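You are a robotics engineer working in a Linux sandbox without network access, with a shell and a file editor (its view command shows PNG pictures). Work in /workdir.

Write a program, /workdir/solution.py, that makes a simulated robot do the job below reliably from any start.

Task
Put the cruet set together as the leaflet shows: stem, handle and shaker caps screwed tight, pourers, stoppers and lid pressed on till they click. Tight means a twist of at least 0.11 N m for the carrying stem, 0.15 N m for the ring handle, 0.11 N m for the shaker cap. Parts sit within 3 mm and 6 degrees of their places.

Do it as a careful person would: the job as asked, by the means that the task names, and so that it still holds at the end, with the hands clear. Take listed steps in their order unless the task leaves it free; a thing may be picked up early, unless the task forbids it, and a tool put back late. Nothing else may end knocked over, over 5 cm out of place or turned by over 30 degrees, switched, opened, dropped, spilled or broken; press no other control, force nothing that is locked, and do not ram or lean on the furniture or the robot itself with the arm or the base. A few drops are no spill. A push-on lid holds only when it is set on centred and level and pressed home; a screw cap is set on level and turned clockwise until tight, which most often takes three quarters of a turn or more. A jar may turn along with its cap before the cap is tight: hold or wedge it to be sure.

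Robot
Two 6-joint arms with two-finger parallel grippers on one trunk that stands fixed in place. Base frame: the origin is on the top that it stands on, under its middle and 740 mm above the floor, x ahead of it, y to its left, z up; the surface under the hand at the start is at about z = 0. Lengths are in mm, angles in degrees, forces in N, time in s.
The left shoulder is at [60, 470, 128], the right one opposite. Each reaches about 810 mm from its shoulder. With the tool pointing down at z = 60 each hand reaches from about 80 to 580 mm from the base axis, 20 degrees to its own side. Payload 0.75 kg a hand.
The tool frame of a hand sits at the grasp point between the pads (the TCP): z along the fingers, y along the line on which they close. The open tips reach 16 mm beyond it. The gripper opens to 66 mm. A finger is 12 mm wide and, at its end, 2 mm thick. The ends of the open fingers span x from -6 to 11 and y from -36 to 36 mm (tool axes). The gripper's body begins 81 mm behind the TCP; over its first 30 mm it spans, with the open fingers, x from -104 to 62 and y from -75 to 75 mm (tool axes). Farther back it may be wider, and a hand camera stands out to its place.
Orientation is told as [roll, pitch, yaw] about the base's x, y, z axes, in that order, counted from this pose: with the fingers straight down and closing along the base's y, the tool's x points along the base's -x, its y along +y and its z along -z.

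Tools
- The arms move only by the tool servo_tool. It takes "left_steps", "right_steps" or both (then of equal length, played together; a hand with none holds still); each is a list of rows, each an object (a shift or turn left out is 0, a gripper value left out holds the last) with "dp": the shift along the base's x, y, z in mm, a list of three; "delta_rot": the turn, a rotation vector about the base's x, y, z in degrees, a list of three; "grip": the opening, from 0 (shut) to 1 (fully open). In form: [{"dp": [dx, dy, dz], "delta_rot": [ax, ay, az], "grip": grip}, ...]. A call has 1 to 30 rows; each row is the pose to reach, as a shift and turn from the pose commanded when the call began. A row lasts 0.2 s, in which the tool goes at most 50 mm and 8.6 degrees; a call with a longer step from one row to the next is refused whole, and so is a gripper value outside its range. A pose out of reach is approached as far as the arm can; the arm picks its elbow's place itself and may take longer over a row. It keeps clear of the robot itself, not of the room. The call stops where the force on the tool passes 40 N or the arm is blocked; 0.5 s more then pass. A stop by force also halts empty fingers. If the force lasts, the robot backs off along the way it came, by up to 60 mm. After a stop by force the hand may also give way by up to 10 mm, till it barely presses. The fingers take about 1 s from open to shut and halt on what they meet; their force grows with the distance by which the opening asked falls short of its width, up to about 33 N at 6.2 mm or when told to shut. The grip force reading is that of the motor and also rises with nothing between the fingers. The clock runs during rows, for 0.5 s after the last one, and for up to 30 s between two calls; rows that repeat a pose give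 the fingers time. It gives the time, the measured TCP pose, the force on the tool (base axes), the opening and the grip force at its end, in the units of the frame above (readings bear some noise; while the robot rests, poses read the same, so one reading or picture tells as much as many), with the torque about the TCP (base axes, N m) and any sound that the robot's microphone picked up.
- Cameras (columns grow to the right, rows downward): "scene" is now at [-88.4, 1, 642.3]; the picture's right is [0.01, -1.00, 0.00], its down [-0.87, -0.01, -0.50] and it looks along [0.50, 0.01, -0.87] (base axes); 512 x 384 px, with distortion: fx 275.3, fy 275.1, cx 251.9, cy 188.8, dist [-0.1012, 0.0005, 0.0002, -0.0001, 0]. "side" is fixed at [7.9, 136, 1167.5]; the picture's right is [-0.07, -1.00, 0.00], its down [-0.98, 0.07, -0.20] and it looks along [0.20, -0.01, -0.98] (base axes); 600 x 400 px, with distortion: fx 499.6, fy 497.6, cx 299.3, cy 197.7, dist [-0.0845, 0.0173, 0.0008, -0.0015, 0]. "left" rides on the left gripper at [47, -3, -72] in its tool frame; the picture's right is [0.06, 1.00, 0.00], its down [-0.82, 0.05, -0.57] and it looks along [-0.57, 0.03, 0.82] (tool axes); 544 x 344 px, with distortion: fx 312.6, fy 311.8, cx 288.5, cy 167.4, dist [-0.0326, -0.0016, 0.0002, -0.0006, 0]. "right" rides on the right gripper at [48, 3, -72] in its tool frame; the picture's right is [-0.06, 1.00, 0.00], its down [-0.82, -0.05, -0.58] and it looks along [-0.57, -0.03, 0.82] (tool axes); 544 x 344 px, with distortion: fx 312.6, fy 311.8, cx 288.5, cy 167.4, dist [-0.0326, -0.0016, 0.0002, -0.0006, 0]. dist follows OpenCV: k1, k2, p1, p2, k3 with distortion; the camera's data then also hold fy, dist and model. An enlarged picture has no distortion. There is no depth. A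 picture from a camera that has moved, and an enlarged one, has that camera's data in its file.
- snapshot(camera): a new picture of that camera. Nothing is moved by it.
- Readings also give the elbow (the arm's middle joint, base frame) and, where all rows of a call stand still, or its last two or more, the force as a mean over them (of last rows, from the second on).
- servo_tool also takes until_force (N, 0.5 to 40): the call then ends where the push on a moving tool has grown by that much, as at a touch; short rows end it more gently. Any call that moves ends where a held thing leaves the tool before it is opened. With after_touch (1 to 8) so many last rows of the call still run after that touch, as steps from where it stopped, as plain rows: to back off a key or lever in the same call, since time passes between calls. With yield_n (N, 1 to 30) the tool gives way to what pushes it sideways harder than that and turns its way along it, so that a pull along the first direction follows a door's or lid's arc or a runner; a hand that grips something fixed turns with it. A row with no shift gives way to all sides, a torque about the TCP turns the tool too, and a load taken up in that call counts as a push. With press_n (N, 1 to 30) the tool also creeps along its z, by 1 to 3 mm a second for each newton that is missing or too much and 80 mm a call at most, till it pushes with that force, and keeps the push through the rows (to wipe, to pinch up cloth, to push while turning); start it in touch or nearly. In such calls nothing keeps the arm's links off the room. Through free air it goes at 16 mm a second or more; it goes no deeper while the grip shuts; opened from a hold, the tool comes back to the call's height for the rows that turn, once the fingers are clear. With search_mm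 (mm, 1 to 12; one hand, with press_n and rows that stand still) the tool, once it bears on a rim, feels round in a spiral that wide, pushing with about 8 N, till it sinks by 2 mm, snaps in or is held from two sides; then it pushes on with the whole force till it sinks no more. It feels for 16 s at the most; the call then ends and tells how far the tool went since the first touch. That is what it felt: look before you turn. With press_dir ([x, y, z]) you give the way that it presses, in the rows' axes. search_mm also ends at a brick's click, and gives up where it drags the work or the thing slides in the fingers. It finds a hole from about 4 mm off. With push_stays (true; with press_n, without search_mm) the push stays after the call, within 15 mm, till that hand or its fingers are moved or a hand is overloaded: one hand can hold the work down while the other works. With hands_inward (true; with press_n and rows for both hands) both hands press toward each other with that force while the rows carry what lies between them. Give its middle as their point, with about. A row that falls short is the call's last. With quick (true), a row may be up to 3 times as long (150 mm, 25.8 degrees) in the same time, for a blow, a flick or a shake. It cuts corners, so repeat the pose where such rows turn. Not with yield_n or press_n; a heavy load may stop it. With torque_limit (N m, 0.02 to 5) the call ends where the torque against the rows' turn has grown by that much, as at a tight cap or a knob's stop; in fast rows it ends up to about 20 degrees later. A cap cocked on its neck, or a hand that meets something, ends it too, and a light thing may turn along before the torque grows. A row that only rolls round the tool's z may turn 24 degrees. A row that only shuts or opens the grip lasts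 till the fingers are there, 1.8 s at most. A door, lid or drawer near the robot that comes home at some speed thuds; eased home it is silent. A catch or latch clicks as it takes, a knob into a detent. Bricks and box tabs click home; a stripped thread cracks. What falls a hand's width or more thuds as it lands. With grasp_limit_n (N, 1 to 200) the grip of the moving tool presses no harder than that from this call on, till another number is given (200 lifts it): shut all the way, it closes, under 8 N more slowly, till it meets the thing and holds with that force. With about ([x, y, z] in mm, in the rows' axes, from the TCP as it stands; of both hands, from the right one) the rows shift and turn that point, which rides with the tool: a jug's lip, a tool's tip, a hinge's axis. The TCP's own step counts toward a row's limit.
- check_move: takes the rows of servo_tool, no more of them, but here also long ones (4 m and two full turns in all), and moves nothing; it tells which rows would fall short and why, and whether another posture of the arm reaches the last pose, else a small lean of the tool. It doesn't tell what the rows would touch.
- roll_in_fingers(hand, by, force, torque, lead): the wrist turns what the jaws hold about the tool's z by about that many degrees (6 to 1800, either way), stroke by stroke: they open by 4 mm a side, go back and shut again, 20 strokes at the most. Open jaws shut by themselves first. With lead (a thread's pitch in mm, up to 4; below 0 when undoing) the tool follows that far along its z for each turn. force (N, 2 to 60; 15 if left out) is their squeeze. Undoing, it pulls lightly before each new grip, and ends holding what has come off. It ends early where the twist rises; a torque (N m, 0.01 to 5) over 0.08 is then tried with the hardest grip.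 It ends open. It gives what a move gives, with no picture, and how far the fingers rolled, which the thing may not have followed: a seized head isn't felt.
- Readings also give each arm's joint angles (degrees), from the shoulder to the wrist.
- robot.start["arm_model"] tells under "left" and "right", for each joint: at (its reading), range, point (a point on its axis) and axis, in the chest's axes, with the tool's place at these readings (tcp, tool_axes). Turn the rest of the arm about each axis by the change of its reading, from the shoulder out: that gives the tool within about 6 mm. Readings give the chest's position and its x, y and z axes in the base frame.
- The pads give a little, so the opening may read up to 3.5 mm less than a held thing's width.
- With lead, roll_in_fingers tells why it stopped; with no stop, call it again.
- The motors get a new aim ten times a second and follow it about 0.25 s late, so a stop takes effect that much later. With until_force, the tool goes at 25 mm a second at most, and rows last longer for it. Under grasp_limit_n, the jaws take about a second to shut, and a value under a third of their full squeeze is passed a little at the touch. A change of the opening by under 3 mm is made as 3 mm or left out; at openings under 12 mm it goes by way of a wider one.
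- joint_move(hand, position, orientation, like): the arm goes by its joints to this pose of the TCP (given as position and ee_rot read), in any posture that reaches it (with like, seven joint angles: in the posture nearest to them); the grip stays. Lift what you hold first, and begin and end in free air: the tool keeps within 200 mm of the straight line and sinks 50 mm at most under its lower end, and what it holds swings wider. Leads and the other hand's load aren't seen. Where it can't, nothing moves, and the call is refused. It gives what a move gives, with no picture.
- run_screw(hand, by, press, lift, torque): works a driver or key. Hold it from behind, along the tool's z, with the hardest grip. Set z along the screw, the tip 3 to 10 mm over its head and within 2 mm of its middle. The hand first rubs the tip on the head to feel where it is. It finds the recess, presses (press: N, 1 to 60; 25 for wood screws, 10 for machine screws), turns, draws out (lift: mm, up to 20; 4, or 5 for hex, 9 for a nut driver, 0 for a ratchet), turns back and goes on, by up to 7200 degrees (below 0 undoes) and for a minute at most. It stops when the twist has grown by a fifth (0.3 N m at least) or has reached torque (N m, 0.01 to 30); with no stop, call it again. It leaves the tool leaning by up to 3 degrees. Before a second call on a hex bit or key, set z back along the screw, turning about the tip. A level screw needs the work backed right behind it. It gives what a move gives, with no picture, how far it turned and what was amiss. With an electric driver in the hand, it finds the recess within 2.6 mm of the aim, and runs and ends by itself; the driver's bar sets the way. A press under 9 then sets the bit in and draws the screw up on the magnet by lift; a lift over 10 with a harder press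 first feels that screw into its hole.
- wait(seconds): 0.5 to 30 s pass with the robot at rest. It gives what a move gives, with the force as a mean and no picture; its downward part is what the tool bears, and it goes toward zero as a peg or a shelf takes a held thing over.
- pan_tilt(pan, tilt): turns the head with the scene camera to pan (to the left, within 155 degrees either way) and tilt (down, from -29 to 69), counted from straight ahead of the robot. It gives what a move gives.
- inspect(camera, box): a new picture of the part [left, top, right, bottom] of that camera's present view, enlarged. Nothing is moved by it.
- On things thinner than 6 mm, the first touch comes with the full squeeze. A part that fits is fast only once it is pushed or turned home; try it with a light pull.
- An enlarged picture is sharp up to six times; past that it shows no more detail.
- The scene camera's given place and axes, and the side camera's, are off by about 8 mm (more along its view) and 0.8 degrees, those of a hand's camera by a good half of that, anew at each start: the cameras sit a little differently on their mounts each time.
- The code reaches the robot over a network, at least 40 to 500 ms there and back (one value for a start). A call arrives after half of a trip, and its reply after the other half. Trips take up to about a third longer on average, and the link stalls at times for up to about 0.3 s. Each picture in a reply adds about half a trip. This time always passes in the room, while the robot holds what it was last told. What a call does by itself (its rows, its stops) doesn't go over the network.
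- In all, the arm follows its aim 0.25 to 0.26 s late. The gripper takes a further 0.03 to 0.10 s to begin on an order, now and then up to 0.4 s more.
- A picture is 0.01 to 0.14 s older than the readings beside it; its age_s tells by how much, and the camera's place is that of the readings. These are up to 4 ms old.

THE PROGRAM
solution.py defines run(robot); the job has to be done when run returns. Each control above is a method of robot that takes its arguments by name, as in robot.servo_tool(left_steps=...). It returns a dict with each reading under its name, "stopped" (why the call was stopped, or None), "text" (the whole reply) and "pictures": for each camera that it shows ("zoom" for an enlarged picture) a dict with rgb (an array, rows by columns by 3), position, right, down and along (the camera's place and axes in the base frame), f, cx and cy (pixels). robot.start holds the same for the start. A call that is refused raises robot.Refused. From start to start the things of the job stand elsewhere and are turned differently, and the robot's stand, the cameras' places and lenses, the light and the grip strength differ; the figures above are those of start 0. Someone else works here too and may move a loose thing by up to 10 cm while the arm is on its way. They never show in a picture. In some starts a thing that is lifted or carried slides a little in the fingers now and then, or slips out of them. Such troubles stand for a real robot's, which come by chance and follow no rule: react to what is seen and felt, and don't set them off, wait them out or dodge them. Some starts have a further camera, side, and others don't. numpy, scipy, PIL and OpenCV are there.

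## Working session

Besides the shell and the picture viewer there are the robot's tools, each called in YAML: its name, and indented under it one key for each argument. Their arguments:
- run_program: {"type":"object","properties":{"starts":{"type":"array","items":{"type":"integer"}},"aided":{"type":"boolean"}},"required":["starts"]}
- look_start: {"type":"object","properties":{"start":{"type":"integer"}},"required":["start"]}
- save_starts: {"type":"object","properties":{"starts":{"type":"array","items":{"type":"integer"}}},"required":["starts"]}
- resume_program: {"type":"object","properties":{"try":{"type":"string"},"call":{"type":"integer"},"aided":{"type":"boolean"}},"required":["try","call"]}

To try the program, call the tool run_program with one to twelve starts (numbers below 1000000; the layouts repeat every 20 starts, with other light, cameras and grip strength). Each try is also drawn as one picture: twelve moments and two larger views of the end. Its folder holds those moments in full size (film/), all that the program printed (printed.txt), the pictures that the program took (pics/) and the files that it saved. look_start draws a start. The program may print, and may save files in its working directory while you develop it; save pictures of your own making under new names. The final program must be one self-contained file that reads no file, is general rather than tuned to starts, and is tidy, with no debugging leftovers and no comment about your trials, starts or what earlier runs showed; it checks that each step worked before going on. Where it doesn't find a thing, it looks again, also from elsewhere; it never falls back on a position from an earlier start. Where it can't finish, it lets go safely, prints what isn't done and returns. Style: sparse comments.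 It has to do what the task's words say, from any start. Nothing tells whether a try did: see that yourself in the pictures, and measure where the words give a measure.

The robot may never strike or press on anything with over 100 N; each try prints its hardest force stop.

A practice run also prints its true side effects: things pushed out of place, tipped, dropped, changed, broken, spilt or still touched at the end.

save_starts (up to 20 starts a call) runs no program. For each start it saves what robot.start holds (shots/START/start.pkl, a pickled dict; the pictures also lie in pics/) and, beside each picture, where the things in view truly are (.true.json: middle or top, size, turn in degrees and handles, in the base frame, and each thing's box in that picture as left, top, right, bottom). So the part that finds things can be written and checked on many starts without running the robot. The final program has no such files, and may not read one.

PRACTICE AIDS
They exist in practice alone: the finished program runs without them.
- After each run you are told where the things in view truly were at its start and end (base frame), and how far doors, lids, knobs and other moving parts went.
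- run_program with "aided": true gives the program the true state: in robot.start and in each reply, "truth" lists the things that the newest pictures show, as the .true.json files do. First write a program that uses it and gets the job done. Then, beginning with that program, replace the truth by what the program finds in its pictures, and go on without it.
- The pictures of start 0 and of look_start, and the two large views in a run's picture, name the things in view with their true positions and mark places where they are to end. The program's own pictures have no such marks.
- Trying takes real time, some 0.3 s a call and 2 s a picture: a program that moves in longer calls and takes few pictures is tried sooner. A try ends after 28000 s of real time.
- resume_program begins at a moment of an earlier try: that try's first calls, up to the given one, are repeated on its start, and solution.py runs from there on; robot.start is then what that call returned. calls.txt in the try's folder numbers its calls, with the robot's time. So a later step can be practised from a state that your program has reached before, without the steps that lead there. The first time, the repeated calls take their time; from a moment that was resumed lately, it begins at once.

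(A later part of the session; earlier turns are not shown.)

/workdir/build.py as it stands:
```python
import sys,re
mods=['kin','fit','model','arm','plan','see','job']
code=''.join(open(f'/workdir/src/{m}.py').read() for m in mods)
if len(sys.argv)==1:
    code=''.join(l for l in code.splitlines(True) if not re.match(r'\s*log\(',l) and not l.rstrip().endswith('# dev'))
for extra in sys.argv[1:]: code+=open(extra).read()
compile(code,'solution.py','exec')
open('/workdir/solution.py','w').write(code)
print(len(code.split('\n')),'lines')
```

```bash
cd /workdir; ls; ls runs | tail
```

```text
build.py
dev.py
dimfit.py
drops.py
exp
hands.py
lint.py
mock.py
mont.py
offl.py
pics
runs
shots
showfit.py
solution.py
src
start0
stud.py
summ.py
svy.py
tmp
tw.py
047_start1134
047_start1137
047_start1138
047_start1139
047_start1150
047_start1153
047_start1154
047_start1157
047_start1159
047_start1179
```

```bash
cd /workdir; cat src/job.py
```

```text
# ---------------------------------------------------------------- keeping track of the table

STEPS = [  # part, kind, tint, base; its height on the base when home, and when it first meets the mouth
    ('stem', STEM, 'steel', 'block', BLOCK_TOP, 46.0),
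    ('oil cruet', OIL, 'green', 'block', POCKET_FLOOR, BLOCK_TOP),
    ('vinegar cruet', VINEGAR, 'red', 'block', POCKET_FLOOR, BLOCK_TOP),
    ('oil pourer', OIL_POURER, 'green', 'oil cruet', 93.0, 105.0),
    ('vinegar pourer', VINEGAR_POURER, 'red', 'vinegar cruet', 80.0, 92.0),
    ('oil stopper', OIL_STOPPER, 'green', 'oil pourer', 23.1, 37.3),
    ('vinegar stopper', VINEGAR_STOPPER, 'red', 'vinegar pourer', 23.1, 37.3),
    ('salt shaker', SHAKER, 'white', 'block', POCKET_FLOOR, BLOCK_TOP),
    ('pepper shaker', SHAKER, 'black', 'block', POCKET_FLOOR, BLOCK_TOP),
    ('salt cap', CAP, 'grey', 'salt shaker', 52.5, 62.0),
    ('pepper cap', CAP, 'grey', 'pepper shaker', 52.5, 62.0),
    ('pot', POT, 'blue', 'block', POCKET_FLOOR, BLOCK_TOP),
    ('lid', LID, 'wood', 'pot', 62.0, 70.0),
    ('ring', RING, 'steel', 'stem', 120.0, 130.0)]
THREADS = {STEM: (1440, 0.11), CAP: (540, 0.11), RING: (1440, 0.15)}  # length in degrees, twist when tight
CATCH = 15  # degrees that a thread may turn before it catches
PUSH_FITS = (*POURERS, *STOPPERS, LID)
HOVER, BORDER = 24, 20
POSTURES = [  # roll, lean and distance of a hand's camera in the calibration views
    (0, 0, 290), (-70, -20, 260), (-140, 15, 270), (0, -35, 240), (70, 10, 260), (140, 25, 290)]
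CLEARINGS = [(60, 0, 0), (400, 0, 0), (200, 130, 0), (200, -130, 0), (300, 400, 0), (300, -400, 0)]


class Seat:
    """Where a part belongs on its base, and how deep it goes in or on from the first touch."""

    def __init__(self, base, place, depth):
        self.base, self.place, self.depth = base, place, depth

    @property
    def pose(self):
        return self.base.pose @ self.place


class Bench:
    """The things on the table as last seen, and the cameras and arms that look at them."""

    def __init__(self, robot):
        self.robot = robot
        self.arms = [Arm(robot, hand) for hand in SIDE]
        self.head_error, self.earlier, self.setbacks = np.eye(4), None, 0
        self.block = Thing('block', BLOCK, 'wood')
        self.trays = [Thing('tray', TRAY, 'white') for _ in SIDE]
        self.cups = [Thing('cup', CUP, 'pale') for _ in SIDE]
        self.parts = {}
        for name, kind, tint, base, height, mouth in STEPS:
            part = self.parts[name] = Thing(name, kind, tint)
            place = frame([*SEATS.get(name, (0, 0)), height])
            part.seat = Seat(self.parts.get(base, self.block), place, mouth - height)

    def things(self):
        return [t for t in (self.block, *self.trays, *self.parts.values(), *self.cups) if t.pose is not None]

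    def move_block(self, T):
        self.block.pose = T
        for part in self.parts.values():
            if part.base:
                part.pose = part.base.pose @ part.place

    def far_edge(self):
        return max([apply(t.pose, sheet(*(BLOCK_HALF if t is self.block else TRAY_HALF), 0))[:, 0].max()
                    for t in self.things() if t.kind in (BLOCK, TRAY)], default=480.0)

    def room(self, *skip):
        """The table and what stands on it; a lost part may be anywhere, and the leaflet leans behind the trays."""
        skip = [*skip, *(arm.load for arm in self.arms)]
        strays = [t.middle[0] + 30 for t in self.things() if t.held_before]
        far = np.clip(max(strays, default=0), self.far_edge(), self.far_edge() + BORDER)
        floor = max([part.kind.height + TRAY_FLOOR for part in self.parts.values() if part.pose is None], default=-3)
        behind = [(far + 500 + gap, 0, 0, 500, 2000, 0, top) for gap, top in ((15, 45), (40, 90), (65, 135), (90, 320))]
        prisms = [p for t in self.things() if t not in skip for p in t.prisms()]
        return Room(FIXTURES + prisms + behind + [(0, 0, 0, 2000, 2000, 0, floor)])

    def travel(self, arm, T):
        arm.anchor()
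        arm.follow(route(self.room(), arm, T))

    def park(self, *arms):
        for arm in arms:
            state = state_of(arm.pose)
            lean = np.clip(state[5], -25, 25) if arm.load else 0
            T = frame_of([250, 540 * SIDE[arm.hand], 240, 20 * SIDE[arm.hand], 0, lean])
            if np.linalg.norm(state[:3] - T[:3, 3]) > 35:
                self.travel(arm, T)

    def make_way(self, arm):
        self.park(*(other for other in self.arms if other is not arm))

    def overview(self):
        self.park(*self.arms)
        view = panorama(self.robot)
        view.camera = self.head_error @ view.camera
        return view

    def survey(self, view):
        """Checks in the head camera's view that everything is where it was, and seeks what is not."""
        finder = Finder(view)
        for thing in (self.block, *self.trays):
            fit, poses = Fit(None, 0.0, 0), stances(thing.kind)
            if thing.pose is not None:
                fit = finder.judge(thing, thing.pose, 8, self.things())
                poses = [T for T in poses if thing is not self.block or T[:3, 0] @ thing.pose[:3, 0] > 0]
            if fit.share < 0.7:
                fit = best_of(fit, finder.locate(thing, poses, (50, -480), (520, 480)))
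            log('   survey', thing.name, round(fit.share, 2))
            if fit.share > 0.3:
                thing.pose = view.on_table(fit.pose)
                finder.accept(thing)
            elif thing is self.block:
                raise Setback('the block is not to be seen')
        self.move_block(self.block.pose)
        missing, held = [], [arm.load for arm in self.arms]
        for part in sorted(self.parts.values(), key=lambda p: (list(TINTS).index(p.tint), -p.kind.height)):
            if part not in held:
                fit = Fit(None, 0.0, 0) if part.pose is None else finder.judge(part, part.pose, 3, self.things())
                SHARES.append(f'{part.name[:3]}{part.name.split()[-1][:2]}={fit.share:.2f}')  # dev
                if fit.share < (GONE if part.done else SEEN):
                    missing.append(part)
                    continue
                if not part.base:
                    part.pose = shifted(rested(part.kind, fit.pose), (part.pose - fit.pose)[2, 3] * Z)
                finder.accept(part)
        log('   survey', *SHARES); SHARES.clear()
        self.seek(finder, missing, SURE)
        self.seek(finder, [part for part in missing if not part.held_before], LIKELY)
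        for cup, tray in zip(self.cups, self.trays):
            if tray.pose is not None:
                fit = finder.locate(cup, stances(CUP), tray.pose[:2, 3] - 90, tray.pose[:2, 3] + 90)
                cup.pose = rested(CUP, fit.pose) if fit.share > 0.55 else None
                log('   survey cup', round(fit.share, 2), fit.pose is not None and apply(inv(tray.pose), fit.pose[:3, 3]))
        self.earlier = self.earlier if self.earlier and self.setbacks else view
        finder.open *= changes(view, self.earlier)
        self.seek(finder, [part for part in missing if part.held_before and not part.done], LIKELY)

    def seek(self, finder, missing, least, low=(0, -560), high=(700, 560)):
        """Searches for parts in front of the leaflet; a match that need not be sure may also lie toppled or askew."""
        high = min(high[0], self.far_edge() + BORDER), high[1]
        for part in sorted(missing, key=lambda part: part.done):
            if part not in finder.known:
                fits = [finder.locate(part, stances(part.kind, part.kind in TIPPY or least < SURE), low, high)]
                if least < SURE and self.setbacks:
                    fits.append(finder.locate(part, stances(part.kind, askew=True), low, high))
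                fits += [finder.judge(part, shifted(part.seat.pose @ T, k * part.seat.depth * Z), 3)
                         for T in stances(part.kind) for k in (0, 0.4, 0.8) if part.held_before]
                fit = best_of(*fits)
                log('   seek', part.name, round(fit.share, 2), fit.pose is not None and (fit.pose[:3, 3], fit.pose[:3, 2]), TRUE(part, fit.pose))
                if fit.share > least:
                    part.pose, part.base, part.done = rested(part.kind, fit.pose), None, False
                    finder.accept(part)

    def peer(self, target, radius, *posture):
        """A view of the surroundings of a point by the hand on that side, if it can take one."""
        arm = self.arms[int(target[1] < 0)]
        T = lookout(self.room(), arm, target, *posture)
        if T is None or arm.load:
            return None
        self.make_way(arm)
        self.travel(arm, T)
        arm.open_to(66)
        return arm.view(padded(target[None], radius))

    def look_around(self, part):
        """Searches the table with the hands' cameras for a part that the head does not see."""
        grid = np.array(list(itertools.product((140, 280, 400), (-420, -260, -80, 80, 260, 420), (0.0,))))
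        for target in sorted(grid, key=lambda target: np.linalg.norm(target - part.last_at)):
            view = self.peer(target, 130, 0, 20, 300)
            if view:
                finder = Finder(view)
                for thing in self.things():
                    finder.accept(thing)
                for least in (SURE, LIKELY):
                    self.seek(finder, [part], least, target[:2] - 130, target[:2] + 130)
                if part.pose is not None:
                    return
        part.not_at.clear()
        raise Setback(f'the {part.name} is not to be found')

    def spot(self, part):
        return np.r_[part.middle[:2], ground(part.middle[None], self.things())]

    def study(self, part):
        """Tells from several sides how a fallen part lies."""
        kind, screen = part.kind, screens(part, part.pose, self.things())
        views = [self.peer(part.middle, kind.height / 2 + 30, roll, -10, 200) for roll in (0, 115, -115)]
        views = [view for view in views if view]
        poses = [shifted(T, self.spot(part)) for T in (*stances(kind, True, True), *tumbles(kind, 120, 12))]
        evidence, T = scrutinise(views, kind, [part.pose] + poses, screen)
        log('STUDY', part.name, STUDIED(self, part, views), round(evidence), round(angle(T[:3, 2], Z)), TRUE(part, T))
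        if evidence < 25 * max(len(views), 2):
            if evidence < 15 * len(views):
                part.not_at.append(part.middle)
            part.lose()
            raise Setback(f'the {part.name} is not where it was seen')
        part.pose = rested(kind, T)

    def calibrate(self):
        """Finds each arm's joint offsets, and the block's place, from views of the block in varied postures."""
        seen, guess, x = [], self.block.pose, np.zeros(15)

        def block_at(x):
            return step_pose(guess, np.r_[x[12:14], 0, 0, 0, x[14]])

        def misfit(x):
            out = [x[:12] / np.tile([1, 0.7, 0.7, 2.5, 2, 3], 2), x[12:] / [8, 8, 1.5]]
            for k, q, camera, pose, weight in seen:
                truly = fk(self.arms[k].hand, q + x[6 * k:6 * k + 6]) @ self.arms[k].mount
                out.append(weight @ pose_gap(camera @ inv(truly) @ block_at(x), pose))
            return np.concatenate(out)

        for k, arm in enumerate(self.arms):
            arm.find_mount()
            arm.open_to(66)
            for posture in POSTURES:
                T = lookout(self.room(), arm, apply(self.block.pose, BLOCK_TOP * Z), *posture)
                if T is None:
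                    continue
                self.travel(arm, T)
                view = arm.view(padded(apply(self.block.pose, BLOCK.points), 25))
                fit = refine([view], BLOCK.shapes, self.block.pose, belief(20, 3), search=35)
                fit = refine([view], BLOCK.shapes, self.block.pose, belief(20, 3), start=fit.pose)
                if fit.share > SURE and fit.count > 80:
                    spread = np.linalg.inv(fit.information + 1e-6 * np.eye(6)) + np.diag([0.25] * 3 + [0.02] * 3)
                    seen.append((k, ik(arm.hand, arm.read), view.camera, fit.pose,
                                 np.linalg.inv(np.linalg.cholesky(spread))))
                    x = optimize.least_squares(misfit, x, loss='soft_l1', f_scale=1.5).x
                    self.arms[0].offsets, self.arms[1].offsets = x[:6], x[6:12]
                    self.block.pose = block_at(x)
            self.park(arm)
            if sum(entry[0] == k for entry in seen) < 3:
                raise Setback(f'the {arm.hand} camera has too few views of the block')
        log('CALIBRATED', len(seen), x, np.abs(misfit(x)).max(), TRUE(self.block))

    def prepare(self):
        """Finds the things, and brings the arms and the head camera into agreement about them."""
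        self.robot.pan_tilt(pan=0, tilt=60)
        view = self.overview()
        self.survey(view)
        before = refine([view], BLOCK.shapes, self.block.pose, belief(12, [1, 1, 8])).pose
        self.calibrate()
        view = self.overview()
        after = refine([view], BLOCK.shapes, before, belief(12, [1, 1, 8]))
        if after.share < 0.5 or np.linalg.norm(view.project(after.pose[:3, 3]) - view.project(before[:3, 3])) > 2:
            raise Setback('the block was moved while the arms were being calibrated')
        change = self.block.pose @ inv(after.pose)
        self.head_error, view.camera = change @ self.head_error, change @ view.camera
        for thing in (*self.trays, *self.parts.values()):
            thing.pose = None
        self.survey(view)
        salt, pepper, first, second = pairs = [part for part in self.parts.values() if part.kind in (SHAKER, CAP)]
        if all(part.pose is not None for part in pairs):
            if (first.middle - second.middle) @ (salt.middle - pepper.middle) < 0:
                first.pose, second.pose = second.pose, first.pose

    def examine(self, arm, thing, search=10.0, about=None, others=()):
        """Fits a thing that is not in the hand to a new picture, from its pose and from any others given."""
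        kind, guesses = thing.kind, []
        if kind is RING and not stance(thing.pose):
            others = [thing.pose @ standing([0, 0, 0], yaw) for yaw in (-32, -16, 16, 32)]
        for T in (thing.pose, *others):
            pivot = (apply(T, kind.height / 2 * Z) if about is None else about) - T[:3, 3]
            tilt = 0.5 if abs(T[2, 2]) > 0.97 else 4
            guesses.append((T, belief([6, 6, 1.5 if thing.base else 2.5], [tilt, tilt, 8 + 2 * tilt], pivot=pivot)))
        view = arm.view(padded(apply(thing.pose, kind.points), search + 3))
        fit = best_fit(view, kind, guesses, screens(thing, thing.pose, self.things()), search)
        if thing.tint == 'white':
            fit.share /= 1 - 0.8 * view.glare(kind.shapes, fit.pose)
        return fit

    def examine_load(self, arm, knocked=False):
        """Fits the held thing to a new picture; it may have slid between the pads, or swung when it was knocked."""
< truncated lines 276-548 >
... if left > depth - 2.7 and left - height > (3.2 if part.kind.height > 60 else 4.7):
                break
        log('   peck', round(height - depth, 1), (part.pose - put @ arm.in_hand)[:3, 3], 'mouth', round(depth, 1))
        tool = arm.pose
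        if left < min(6, depth - 3.5):
            arm.command([arm.aim_for(tool, force=2)] * 2)
            return None
        arm.glide(here, shifted(put, (depth + clear) * Z))
        self.examine_load(arm, knocked=True)
        return (tool @ arm.in_hand)[:3, 3]

    def insert(self, arm):
        """Carries the held part over its seat and feels it into the mouth, allowing for the hand's drift."""
        part, seat = arm.load, arm.load.seat
        self.examine_load(arm)
        cost, put = self.best_put(self.room(), arm, part, arm.in_hand, seat.pose)
        if cost == np.inf or arm.slide > 10:
            self.put_down(arm)
            raise Setback(f'the {part.name} cannot be brought to its place as it is held')
        self.approach(arm, put, (seat.depth + HOVER) * Z)
        self.examine_load(arm)
        arm.heard.clear()
        stops, drift = np.zeros((0, 3)), np.zeros(3)
        for k in range(24):
            if k % 3 == 0:
                hover = shifted(put, (seat.depth + HOVER) * Z)
                aside = vantage(self.room(), arm, seat, hover, self.things())
                if np.any(aside != hover):
                    arm.glide(hover, aside, stride=10)
                goal = self.sight(arm, seat.base, seat.place[:3, 3])
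                if part.kind is CAP:
                    goal[2, 3] = seat.pose[2, 3]
                if np.any(aside != hover):
                    arm.glide(aside, hover, stride=10)
            put = seating(arm.in_hand, goal, put, 90 if part.kind is SHAKER else 1)
            if arm.slide > 10 or strain(arm.hand, put) == np.inf or body_clearance(self.room(), arm.hand, put) < 2:
                raise Setback(f'the {part.name} has shifted too far in the fingers')
            nudge = likeliest(stops - goal[:3, 3], 2 + 2 * self.setbacks) - drift
            log('   aim', nudge, drift, goal[:3, 3])
            stop = self.peck(arm, shifted(put, nudge), HOVER if k % 3 == 2 else 12)
            if stop is None:
                break
            stops = np.vstack([stops, stop])
            drift += (np.clip(stop - goal[:3, 3] - nudge, -3, 3) * [1, 1, 0] - drift) / (k + 2)
        else:
            raise Setback(f'the {part.name} does not go into its place')
        log('   seated', part.name, 'pecks', k + 1, nudge[:2], part.pose[:3, 3] - goal[:3, 3], part.pose[:3, 2])
        yaw = bearing((inv(seat.pose) @ part.pose)[:, 0]) if part.kind.period else 0
        proud = np.clip(part.pose[2, 3] - goal[2, 3], 0, seat.depth - 3) if part.kind not in VESSELS else 0
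        part.base, part.place = seat.base, seat.place @ standing(proud * Z, yaw)
        self.let_go(arm, part, part.kind.width + 2 * PLAY)
        part.snapped = bool(arm.heard & {'snap', 'click'})
        self.move_block(self.block.pose)
        fit = self.examine(arm, part, search=5)
        off = fit.pose[:3, 3] - goal[:3, 3]
        log('   placed', part.name, round(fit.share, 2), off, TRUE(part, fit.pose), TRUE(seat.base))
        if fit.share > SEEN and (np.hypot(off[0], off[1]) > 5 or off[2] > max(seat.depth / 2, 8)):
            part.pose, part.base = rested(part.kind, fit.pose), None
            raise Setback(f'the {part.name} does not sit in its place')
        if fit.share < SEEN:
            raise Setback(f'the {part.name} is not where it was put')

    def swing(self, room, arm, part, hold, lean):
        """The widest range of headings, from high to low, through which a hand can turn on a part."""
        upright = standing(part.pose[:3, 3])
        best, run = [], []
        for heading in bearing(upright[:3, 3] - shoulder(arm.hand)) + np.arange(150, -151, -10):
            T = upright @ grasp(hold, heading, lean)
            free = (strain(arm.hand, shifted(T, 12 * Z)) < 6 and body_clearance(room, arm.hand, T) > 9
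                    and room.clearance(apply(T, finger_points(self.gape(part)))) > 2.5)
            run = run + [heading] if free else []
            best = max(best, run, key=len)
        return (best[0], best[-1]) if best else (0, 0)

    def gape(self, part):
        return 62 if part.kind is RING else part.kind.width + 2 * PLAY

    def plan_turning(self, part):
        """The arm, its lean, its range of headings for each hold, and the tool frame by which it comes and goes.

        The ring is held by its foot; where that leaves less than a half turn, across its hoop in between.
        """
        room, kind, best = self.room(part), part.kind, (np.inf,)
        for lean, arm in itertools.product((0, -8, 8, -15, 15, -22, 22, -29), self.arms):
            cost = (lean / 5) ** 2 + np.linalg.norm(part.middle - shoulder(arm.hand)) / 200
            if cost > best[0] or not fits_in_hand(kind, lean):
                continue
            ranges = {kind: self.swing(room, arm, part, kind, lean)}
            (high, low), least = ranges[kind], 40
            width = high - low
            if kind is RING and width < 200:
                top, bottom = ranges[HOOP] = self.swing(room, arm, part, HOOP, lean)
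                width, least = min(high - bottom, top - low, top - bottom + 20) - 20, 80
            if width < least:
                continue
            leans = [lean + more for more in (0, -10, -20) if fits_in_hand(kind, lean + more)]
            doors = [standing(part.pose[:3, 3]) @ grasp(kind, heading, other)
                     for heading in np.arange(low, high + 1, 20) for other in leans]
            entry, door = cheapest([(awkwardness(room, arm.hand, T, self.gape(part), way_out(kind, part.pose, T))
                                     + ((state_of(T)[5] - lean) / 12) ** 2, T) for T in doors])
            best = cheapest([best, (cost + 400 / width + entry / 3 + self.whim(door), arm, lean, ranges, door)])
        if best[0] == np.inf:
            raise Setback(f'neither hand has room to turn the {part.name}')
        log('SCREW', part.name, round(best[0], 1), best[1].hand, best[2], np.round(list(best[3].values())).tolist(), state_of(best[4]))
        return best[1:]

    def screw(self, part):
        """Turns a part in strokes, and in small steps toward the thread's end, till its twist has risen enough."""
        kind, (thread, tight) = part.kind, THREADS[part.kind]
        arm, lean, ranges, door = self.plan_turning(part)

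        def tool(height, heading, lean):
            R = turn(heading * Z) @ turn(lean * Y) @ DOWN
            return frame(part.pose[:3, 3] + height * Z - R @ PAD, R)

        def advance(degrees):
            part.place = part.place @ standing([0, 0, 0], -degrees * (kind is RING))
            part.place[2, 3] = part.seat.place[2, 3] + 4 * max(0, 1 - part.turned / thread)
            self.move_block(self.block.pose)

        def look():
            found = self.sight(arm, part, kind.grip_height * Z)
            advance(-bearing((inv(part.pose) @ found)[:, 0]))
            log('   look', found[:3, 3] - kind.grip_height * Z, round(bearing(found[:, 0])), TRUE(part), TRUE(self.block))

        def shift_to(goal):
            arm.open_to(self.gape(part))
            arm.anchor()
            if arm.play([tool(*state) for state in np.linspace(here, goal, 2 + int(max(abs(goal - here)) / 8))]):
                raise Setback(f'the {arm.hand} hand was stopped')
            return goal

        def stroke_from(hold):
            high, low = ranges[hold]
            start = high - (high - bearing(part.pose[:, 0]) - 90 * (hold is HOOP)) % 180 if kind is RING else high
            return low - start, hold, start

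        middle, (heading, _, tilt) = np.mean(ranges[kind]), state_of(door)[3:]
        here = entry = np.array([kind.grip_height, middle + wrap(heading - middle), tilt])
        self.approach(arm, door, way_out(kind, part.pose, door))
        arm.open_to(min(self.gape(part) + 20, 66))
        look()
        self.descend(arm, part, tool(*here), self.gape(part))
        arm.heard.clear()
        wary, limit = False, max(thread, part.turned) + 400
        while part.turned < limit and not part.done and 'crack' not in arm.heard:
            room_left, hold, start = cheapest(map(stroke_from, ranges))
            if room_left > -10:
                break
            here = shift_to(np.array([hold.grip_height, start, lean]))
            with contextlib.suppress(Setback):
                look()
            if np.linalg.norm(apply(arm.pose, PAD) - apply(tool(*here), PAD)) > 1.2:
                arm.settle(tool(*here), PAD, within=1.0)
            self.grip(arm, part, hold.width)
            while here[1] > ranges[hold][1] + 4 and part.turned < limit and not part.done:
                free = 0 if wary else thread - 70 - part.turned
                step = min(here[1] - ranges[hold][1], max(min(free, 100), 6))
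                if kind is RING and not part.turned:  # so that it ends as it was set on, caught already or not
                    step = -np.clip(ranges[hold][0] - here[1], 1, CATCH)
                headings = np.linspace(here[1], here[1] - step, 2 + int(abs(step) / 7.5))[1:]
                push = 8 if kind is RING and part.turned < CATCH else 2
                stop = arm.command([arm.aim_for(tool(here[0], h, lean), push) for h in headings], torque_limit=0.3)
                gone = step - wrap(state_of(arm.pose)[3] - headings[-1]) if stop else step
                here, part.turned = here - [0, gone, 0], part.turned + gone
                advance(gone)
                if not stop:
                    (part.idle if step > 20 else part.twists).append(arm.twist)
                part.done = is_tight(part.twists, part.idle, tight, stop)
                log('   stroke', round(gone), round(part.turned), 'twist', round(arm.twist, 2), apply(arm.pose, PAD) - apply(tool(*here), PAD), stop or '')
                if stop:
                    wary = True
                    break
        here = shift_to(entry)
        self.let_go(arm, part, self.gape(part))
        with contextlib.suppress(Setback):
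            look()
        log('TIGHT', round(part.turned), round(100 * np.median(part.idle + [0.13])), round(100 * max(part.twists, default=0)))
        if not part.done:
            raise Setback(f'the {part.name} does not get tight')

    def press(self, part):
        """Presses a part home with the fingertips, harder and harder till it snaps in."""
        kind = part.kind
        top, opening = (23.1, 13) if kind in POURERS else (kind.height, 0)
        room, rise, best = self.room(part), (kind.height - top + 24) * Z, (np.inf,)
        for lean, arm in itertools.product((0, -5, 5, -10, 10, -15, 15, -20, 20, -25, 25), self.arms):
            for spin in range(0, 360, 15) if (lean / 6) ** 2 < best[0] else ():
                R = turn(spin * Z) @ turn(lean * Y) @ DOWN
                T = frame(apply(part.pose, top * Z) - R @ NAIL, R)
                cost = awkwardness(room, arm.hand, T, opening, rise) + (lean / 6) ** 2 + self.whim(T)
                best = cheapest([best, (cost, arm, T)])
        if best[0] == np.inf:
            raise Setback(f'neither hand can press on the {part.name}')
        _, arm, T = best
        log('PRESS', part.name, round(best[0], 1), arm.hand, state_of(T)[3:])
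        self.approach(arm, T, rise)
        arm.open_to(kind.width + 20)
        T = shifted(T, self.sight(arm, part, top * Z)[:3, 3] - apply(T, NAIL))
        arm.open_to(opening)
        above = shifted(T, rise - 19 * Z)
        arm.settle(above, NAIL, [7], within=1.0)
        arm.heard.clear()
        arm.glide(above, T)
        for force in range(5, 60, 5):
            stop = arm.command([arm.aim_for(T, force - less) for less in (3, 1.5, 0)])
            log('   press', force, pose_gap(arm.pose, T), arm.reply[arm.hand + '_contact_force'], stop or '', arm.heard or '')
            if stop or arm.heard:
                break
        if not stop:
            arm.command([arm.aim_for(T, force * share) for share in (0.6, 0.3, 0)])
        arm.glide(T, shifted(T, rise), stride=8)
        if not arm.heard & {'snap', 'click'}:
            raise Setback(f'the {part.name} has not clicked')
        part.snapped, part.place[2, 3] = True, part.seat.place[2, 3]

    def mount(self, part):
        self.survey(self.overview())
        for lost in self.parts.values():
            if lost.pose is None:
                self.look_around(lost)
        if not part.base:
            self.insert(next((arm for arm in self.arms if arm.load), None) or self.fetch(part))
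        if part.kind in THREADS:
            self.screw(part)
        if part.kind in PUSH_FITS and not part.snapped:
            self.press(part)
        part.done = True

    def withdraw(self, keep):
        """Takes the hands up and out of the way; what they hold is put back unless it is to be kept."""
        for arm in self.arms:
            if arm.load:
                arm.shut()
            elif arm.width < 56 and arm.reply[arm.hand + '_grip_force'] > 5:
                arm.open_to(arm.width + 2 * PLAY + 1)
            arm.anchor()
            here = arm.pose
            ways = [rise * Z for rise in (70, 45, 20) if strain(arm.hand, shifted(here, rise * Z)) < np.inf]
            if ways and self.room().clearance(apply(here, finger_points(arm.width)) - 20 * Z) < 25:
                arm.glide(here, shifted(here, ways[0]), stride=10)
            if arm.load and not keep:
                self.put_down(arm)
        self.park(*self.arms)

    def persist(self, step, *arguments):
        """Tries a step several times, whatever goes wrong in it; tells whether it worked."""
        self.failed.clear()
        for self.setbacks in range(18):
            try:
                if self.setbacks:
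                    self.withdraw(keep=self.setbacks % 3 > 0)
                step(*arguments)
                return True
            except Exception as setback:
                print(f'Setback: {setback}')
                self.failed.append(self.latest)
                log('SETBACK', setback)
        return False

    def assemble(self):
        """Mounts the parts in their order, till a last look finds them all in place."""
        for _ in range(2 * len(self.parts)):
            if all(part.done for part in self.parts.values()):
                self.persist(lambda: self.survey(self.overview()))
            part = next((part for part in self.parts.values() if not part.done), None)
            if part: checkpoint(self, part.name.replace(' ', '_'))  # dev
            if part is None or not self.persist(self.mount, part):
                return


def run(robot):
    job = Job(robot)
    if job.persist(job.prepare):
        job.assemble()
    job.persist(job.withdraw, False)
    undone = [name for name, part in job.parts.items() if not part.done]
    print('Not done: ' + ', '.join(undone) if undone else 'The cruet set is put together.')
```

```bash
cd /workdir; cat tmp/rq2.py | head -50; R=047 python3 - < tmp/rq2.py; grep -n "look\|SCREW\|SETBACK\|placed\|seated" runs/047_start1153/trace.txt | cut -c1-200 | awk 'NR%3==1' | head -50
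```

```text
import re, glob, pickle, numpy as np, os
w=lambda a,p=360:(a+p/2)%p-p/2
RUN=os.environ.get('R','044')
for part in ('stem','ring'):
  for d in sorted(glob.glob(f'/workdir/runs/{RUN}_start*')):
    L=open(d+'/trace.txt').read().split('\n')
    k=[i for i,l in enumerate(L) if l.startswith('SCREW '+part)]
    if not k: continue
    L=L[k[-1]:]; ev=[]; y0=None; turned=0
    for l in L:
        if l.startswith('   look'):
            m=re.search('<'+part+r'.*?y(-?\d+) t.*<block.*?y(-?\d+) t',l)
            if not m: continue
            rel=int(m[1])-int(m[2]); y0=rel if y0 is None else y0
            true=turned+w(-(rel-y0)-turned)
            if turned>1390: ev.append(f'[{true:.0f}|{w(rel,180):+.0f}]' if part=='ring' else f'[{true:.0f}]')
        elif l.startswith('   stroke'):
            s=l.split(); turned=int(s[2])
            if turned>1400: ev.append(f'{float(s[4])*100:.0f}')
        if l.startswith('TIGHT'): base=l.split()[2]; break
    print(d[-4:], part, 'set', w(y0,180) if part=='ring' else '', 'base', base, ' '.join(ev))
1130 stem set  base 10 10 11 7 16 18 18 24 28 29 26 25 22 13 25 [1435]
1133 stem set  base 12 10 17 16 14 18 18 21 15 27 27 28 28 27 22 19 28 [1450] 28 24 12 24 30 27 [1453]
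1134 stem set  base 10 9 9 18 25 30 35 31 28 [1440]
1137 stem set  base 11 8 12 15 13 20 22 27 30 28 26 22 17 23 32 25 24 [1441]
1138 stem set  base 14 12 14 13 17 24 23 32 32 31 27 24 20 25 33 32 [1455]
1139 stem set  base 11 13 11 10 13 14 16 22 29 30 37 34 [1455]
1150 stem set  base 11 12 16 23 25 28 29 28 23 20 28 28 31 [1440]
1153 stem set  base 12 10 11 18 24 22 22 26 28 31 33 29 [1441]
1154 stem set  base 12 13 14 17 25 28 28 30 25 24 20 21 32 24 21 [1440]
1157 stem set  base 11 12 10 8 13 10 15 14 20 23 23 27 31 29 25 24 16 [1455] 32 [1455]
1159 stem set  base 14 11 11 11 11 12 22 19 25 28 33 30 25 21 15 23 32 [1456] 24 21 [1456]
1179 stem set  base 10 14 10 11 16 16 18 23 21 25 31 33 30 18 [1455]
1130 ring set -5.0 base 13 21 21 17 18 18 24 33 38 [1433|+2]
1133 ring set -4.0 base 13 20 12 1 [1418|+18] 23 29 31 36 39 [1439|-3]
1134 ring set -4.0 base 12 19 15 2 22 32 34 38 [1436|+0]
1137 ring set -5.0 base 13 16 18 12 15 17 26 35 [1427|+8] 32 39 39 [1439|-4]
1138 ring set -5.0 base 15 21 27 20 18 27 30 37 [1429|+6] 42 [1434|+1]
1139 ring set -4.0 base 12 16 23 28 [1424|+12] 19 21 24 28 34 38 [1437|-1]
1150 ring set -4.0 base 12 20 [1418|+18] 22 22 14 21 30 34 39 [1435|+1]
1153 ring set -5.0 base 12 17 15 17 28 [1420|+15] 21 22 7 30 36 42 [1433|+2]
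1154 ring set -4.0 base 13 22 19 15 5 25 30 34 39 [1435|+1]
1157 ring set -4.0 base 13 9 16 30 35 39 [1437|-1]
1159 ring set -1.0 base 10 7 16 14 [1418|+21] 16 19 23 29 31 35 [1439|+0]
1179 ring set -4.0 base 13 12 18 [1416|+20] 23 14 10 22 31 34 38 [1432|+4]
143:   seated stem pecks 1 [0. 0.] [-0.8 -0.1  3.9] [-0.  0.  1.]
152:   look [344.4  33.2  39.9] -28 <stem 342,32 z39-169 y-148 t0 err [2.4 1.2 0. ]> <block 325,0 z0-46 y-29 t0 err [2.2 1.6 0. ]>
192:   look [343.   34.1  36.4] -28 <stem 342,32 z37-167 y-28 t0 err [1.  2.1 0.3]> <block 325,0 z0-46 y-29 t0 err [0.9 2.4 0. ]>
260:   look [344.1  34.2  35.6] -28 <stem 342,32 z35-165 y-148 t0 err [2.1 2.2 0. ]> <block 325,1 z0-46 y-28 t0 err [2.  1.5 0. ]>
384:SCREW ring 4.4 left 0 [[93.0, -207.0]] [343.6  35.  180.  -66.9   0.  -10. ]
414:   look [343.4  34.6 158.9] -39 <ring 342,33 z159-219 y141 t0 err [ 1.4  1.6 -0.5]> <block 325,1 z0-46 y-28 t0 err [1.5 1.9 0. ]>
454:   look [357.3  38.7 157.6] 154 <ring 356,37 z157-217 y-26 t0 err [1.3 1.7 0. ]> <block 336,7 z0-46 y-34 t0 err [ 4.4 -0.   0. ]>
494:   look [362.6  41.1 156. ] -25 <ring 361,39 z156-216 y154 t0 err [ 1.6  2.1 -0.5]> <block 340,10 z0-46 y-36 t0 err [ 5.7 -0.7  0. ]>
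```

```bash
cd /workdir; python3 build.py && python3 lint.py; cp solution.py tmp/final_e.py; rm -rf tmp/src_f; cp -r src tmp/src_f; diff tmp/final_d.py tmp/final_e.py; wc solution.py
```

```text
2083 lines
unused arg inside margin
unused arg contour eye
write-only attrs []
1303a1304
> CATCH = 15  # degrees that a thread may turn before it catches
1968,1969c1969,1973
<                 headings = np.linspace(here[1], here[1] - step, 2 + int(step / 7.5))[1:]
<                 stop = arm.command([arm.aim_for(tool(here[0], h, lean), force=2) for h in headings], torque_limit=0.3)
---
>                 if kind is RING and not part.turned:  # so that it ends as it was set on, caught already or not
>                     step = -np.clip(ranges[hold][0] - here[1], 1, CATCH)
>                 headings = np.linspace(here[1], here[1] - step, 2 + int(abs(step) / 7.5))[1:]
>                 push = 8 if kind is RING and part.turned < CATCH else 2
>                 stop = arm.command([arm.aim_for(tool(here[0], h, lean), push) for h in headings], torque_limit=0.3)
  2082  13938 105808 solution.py
```

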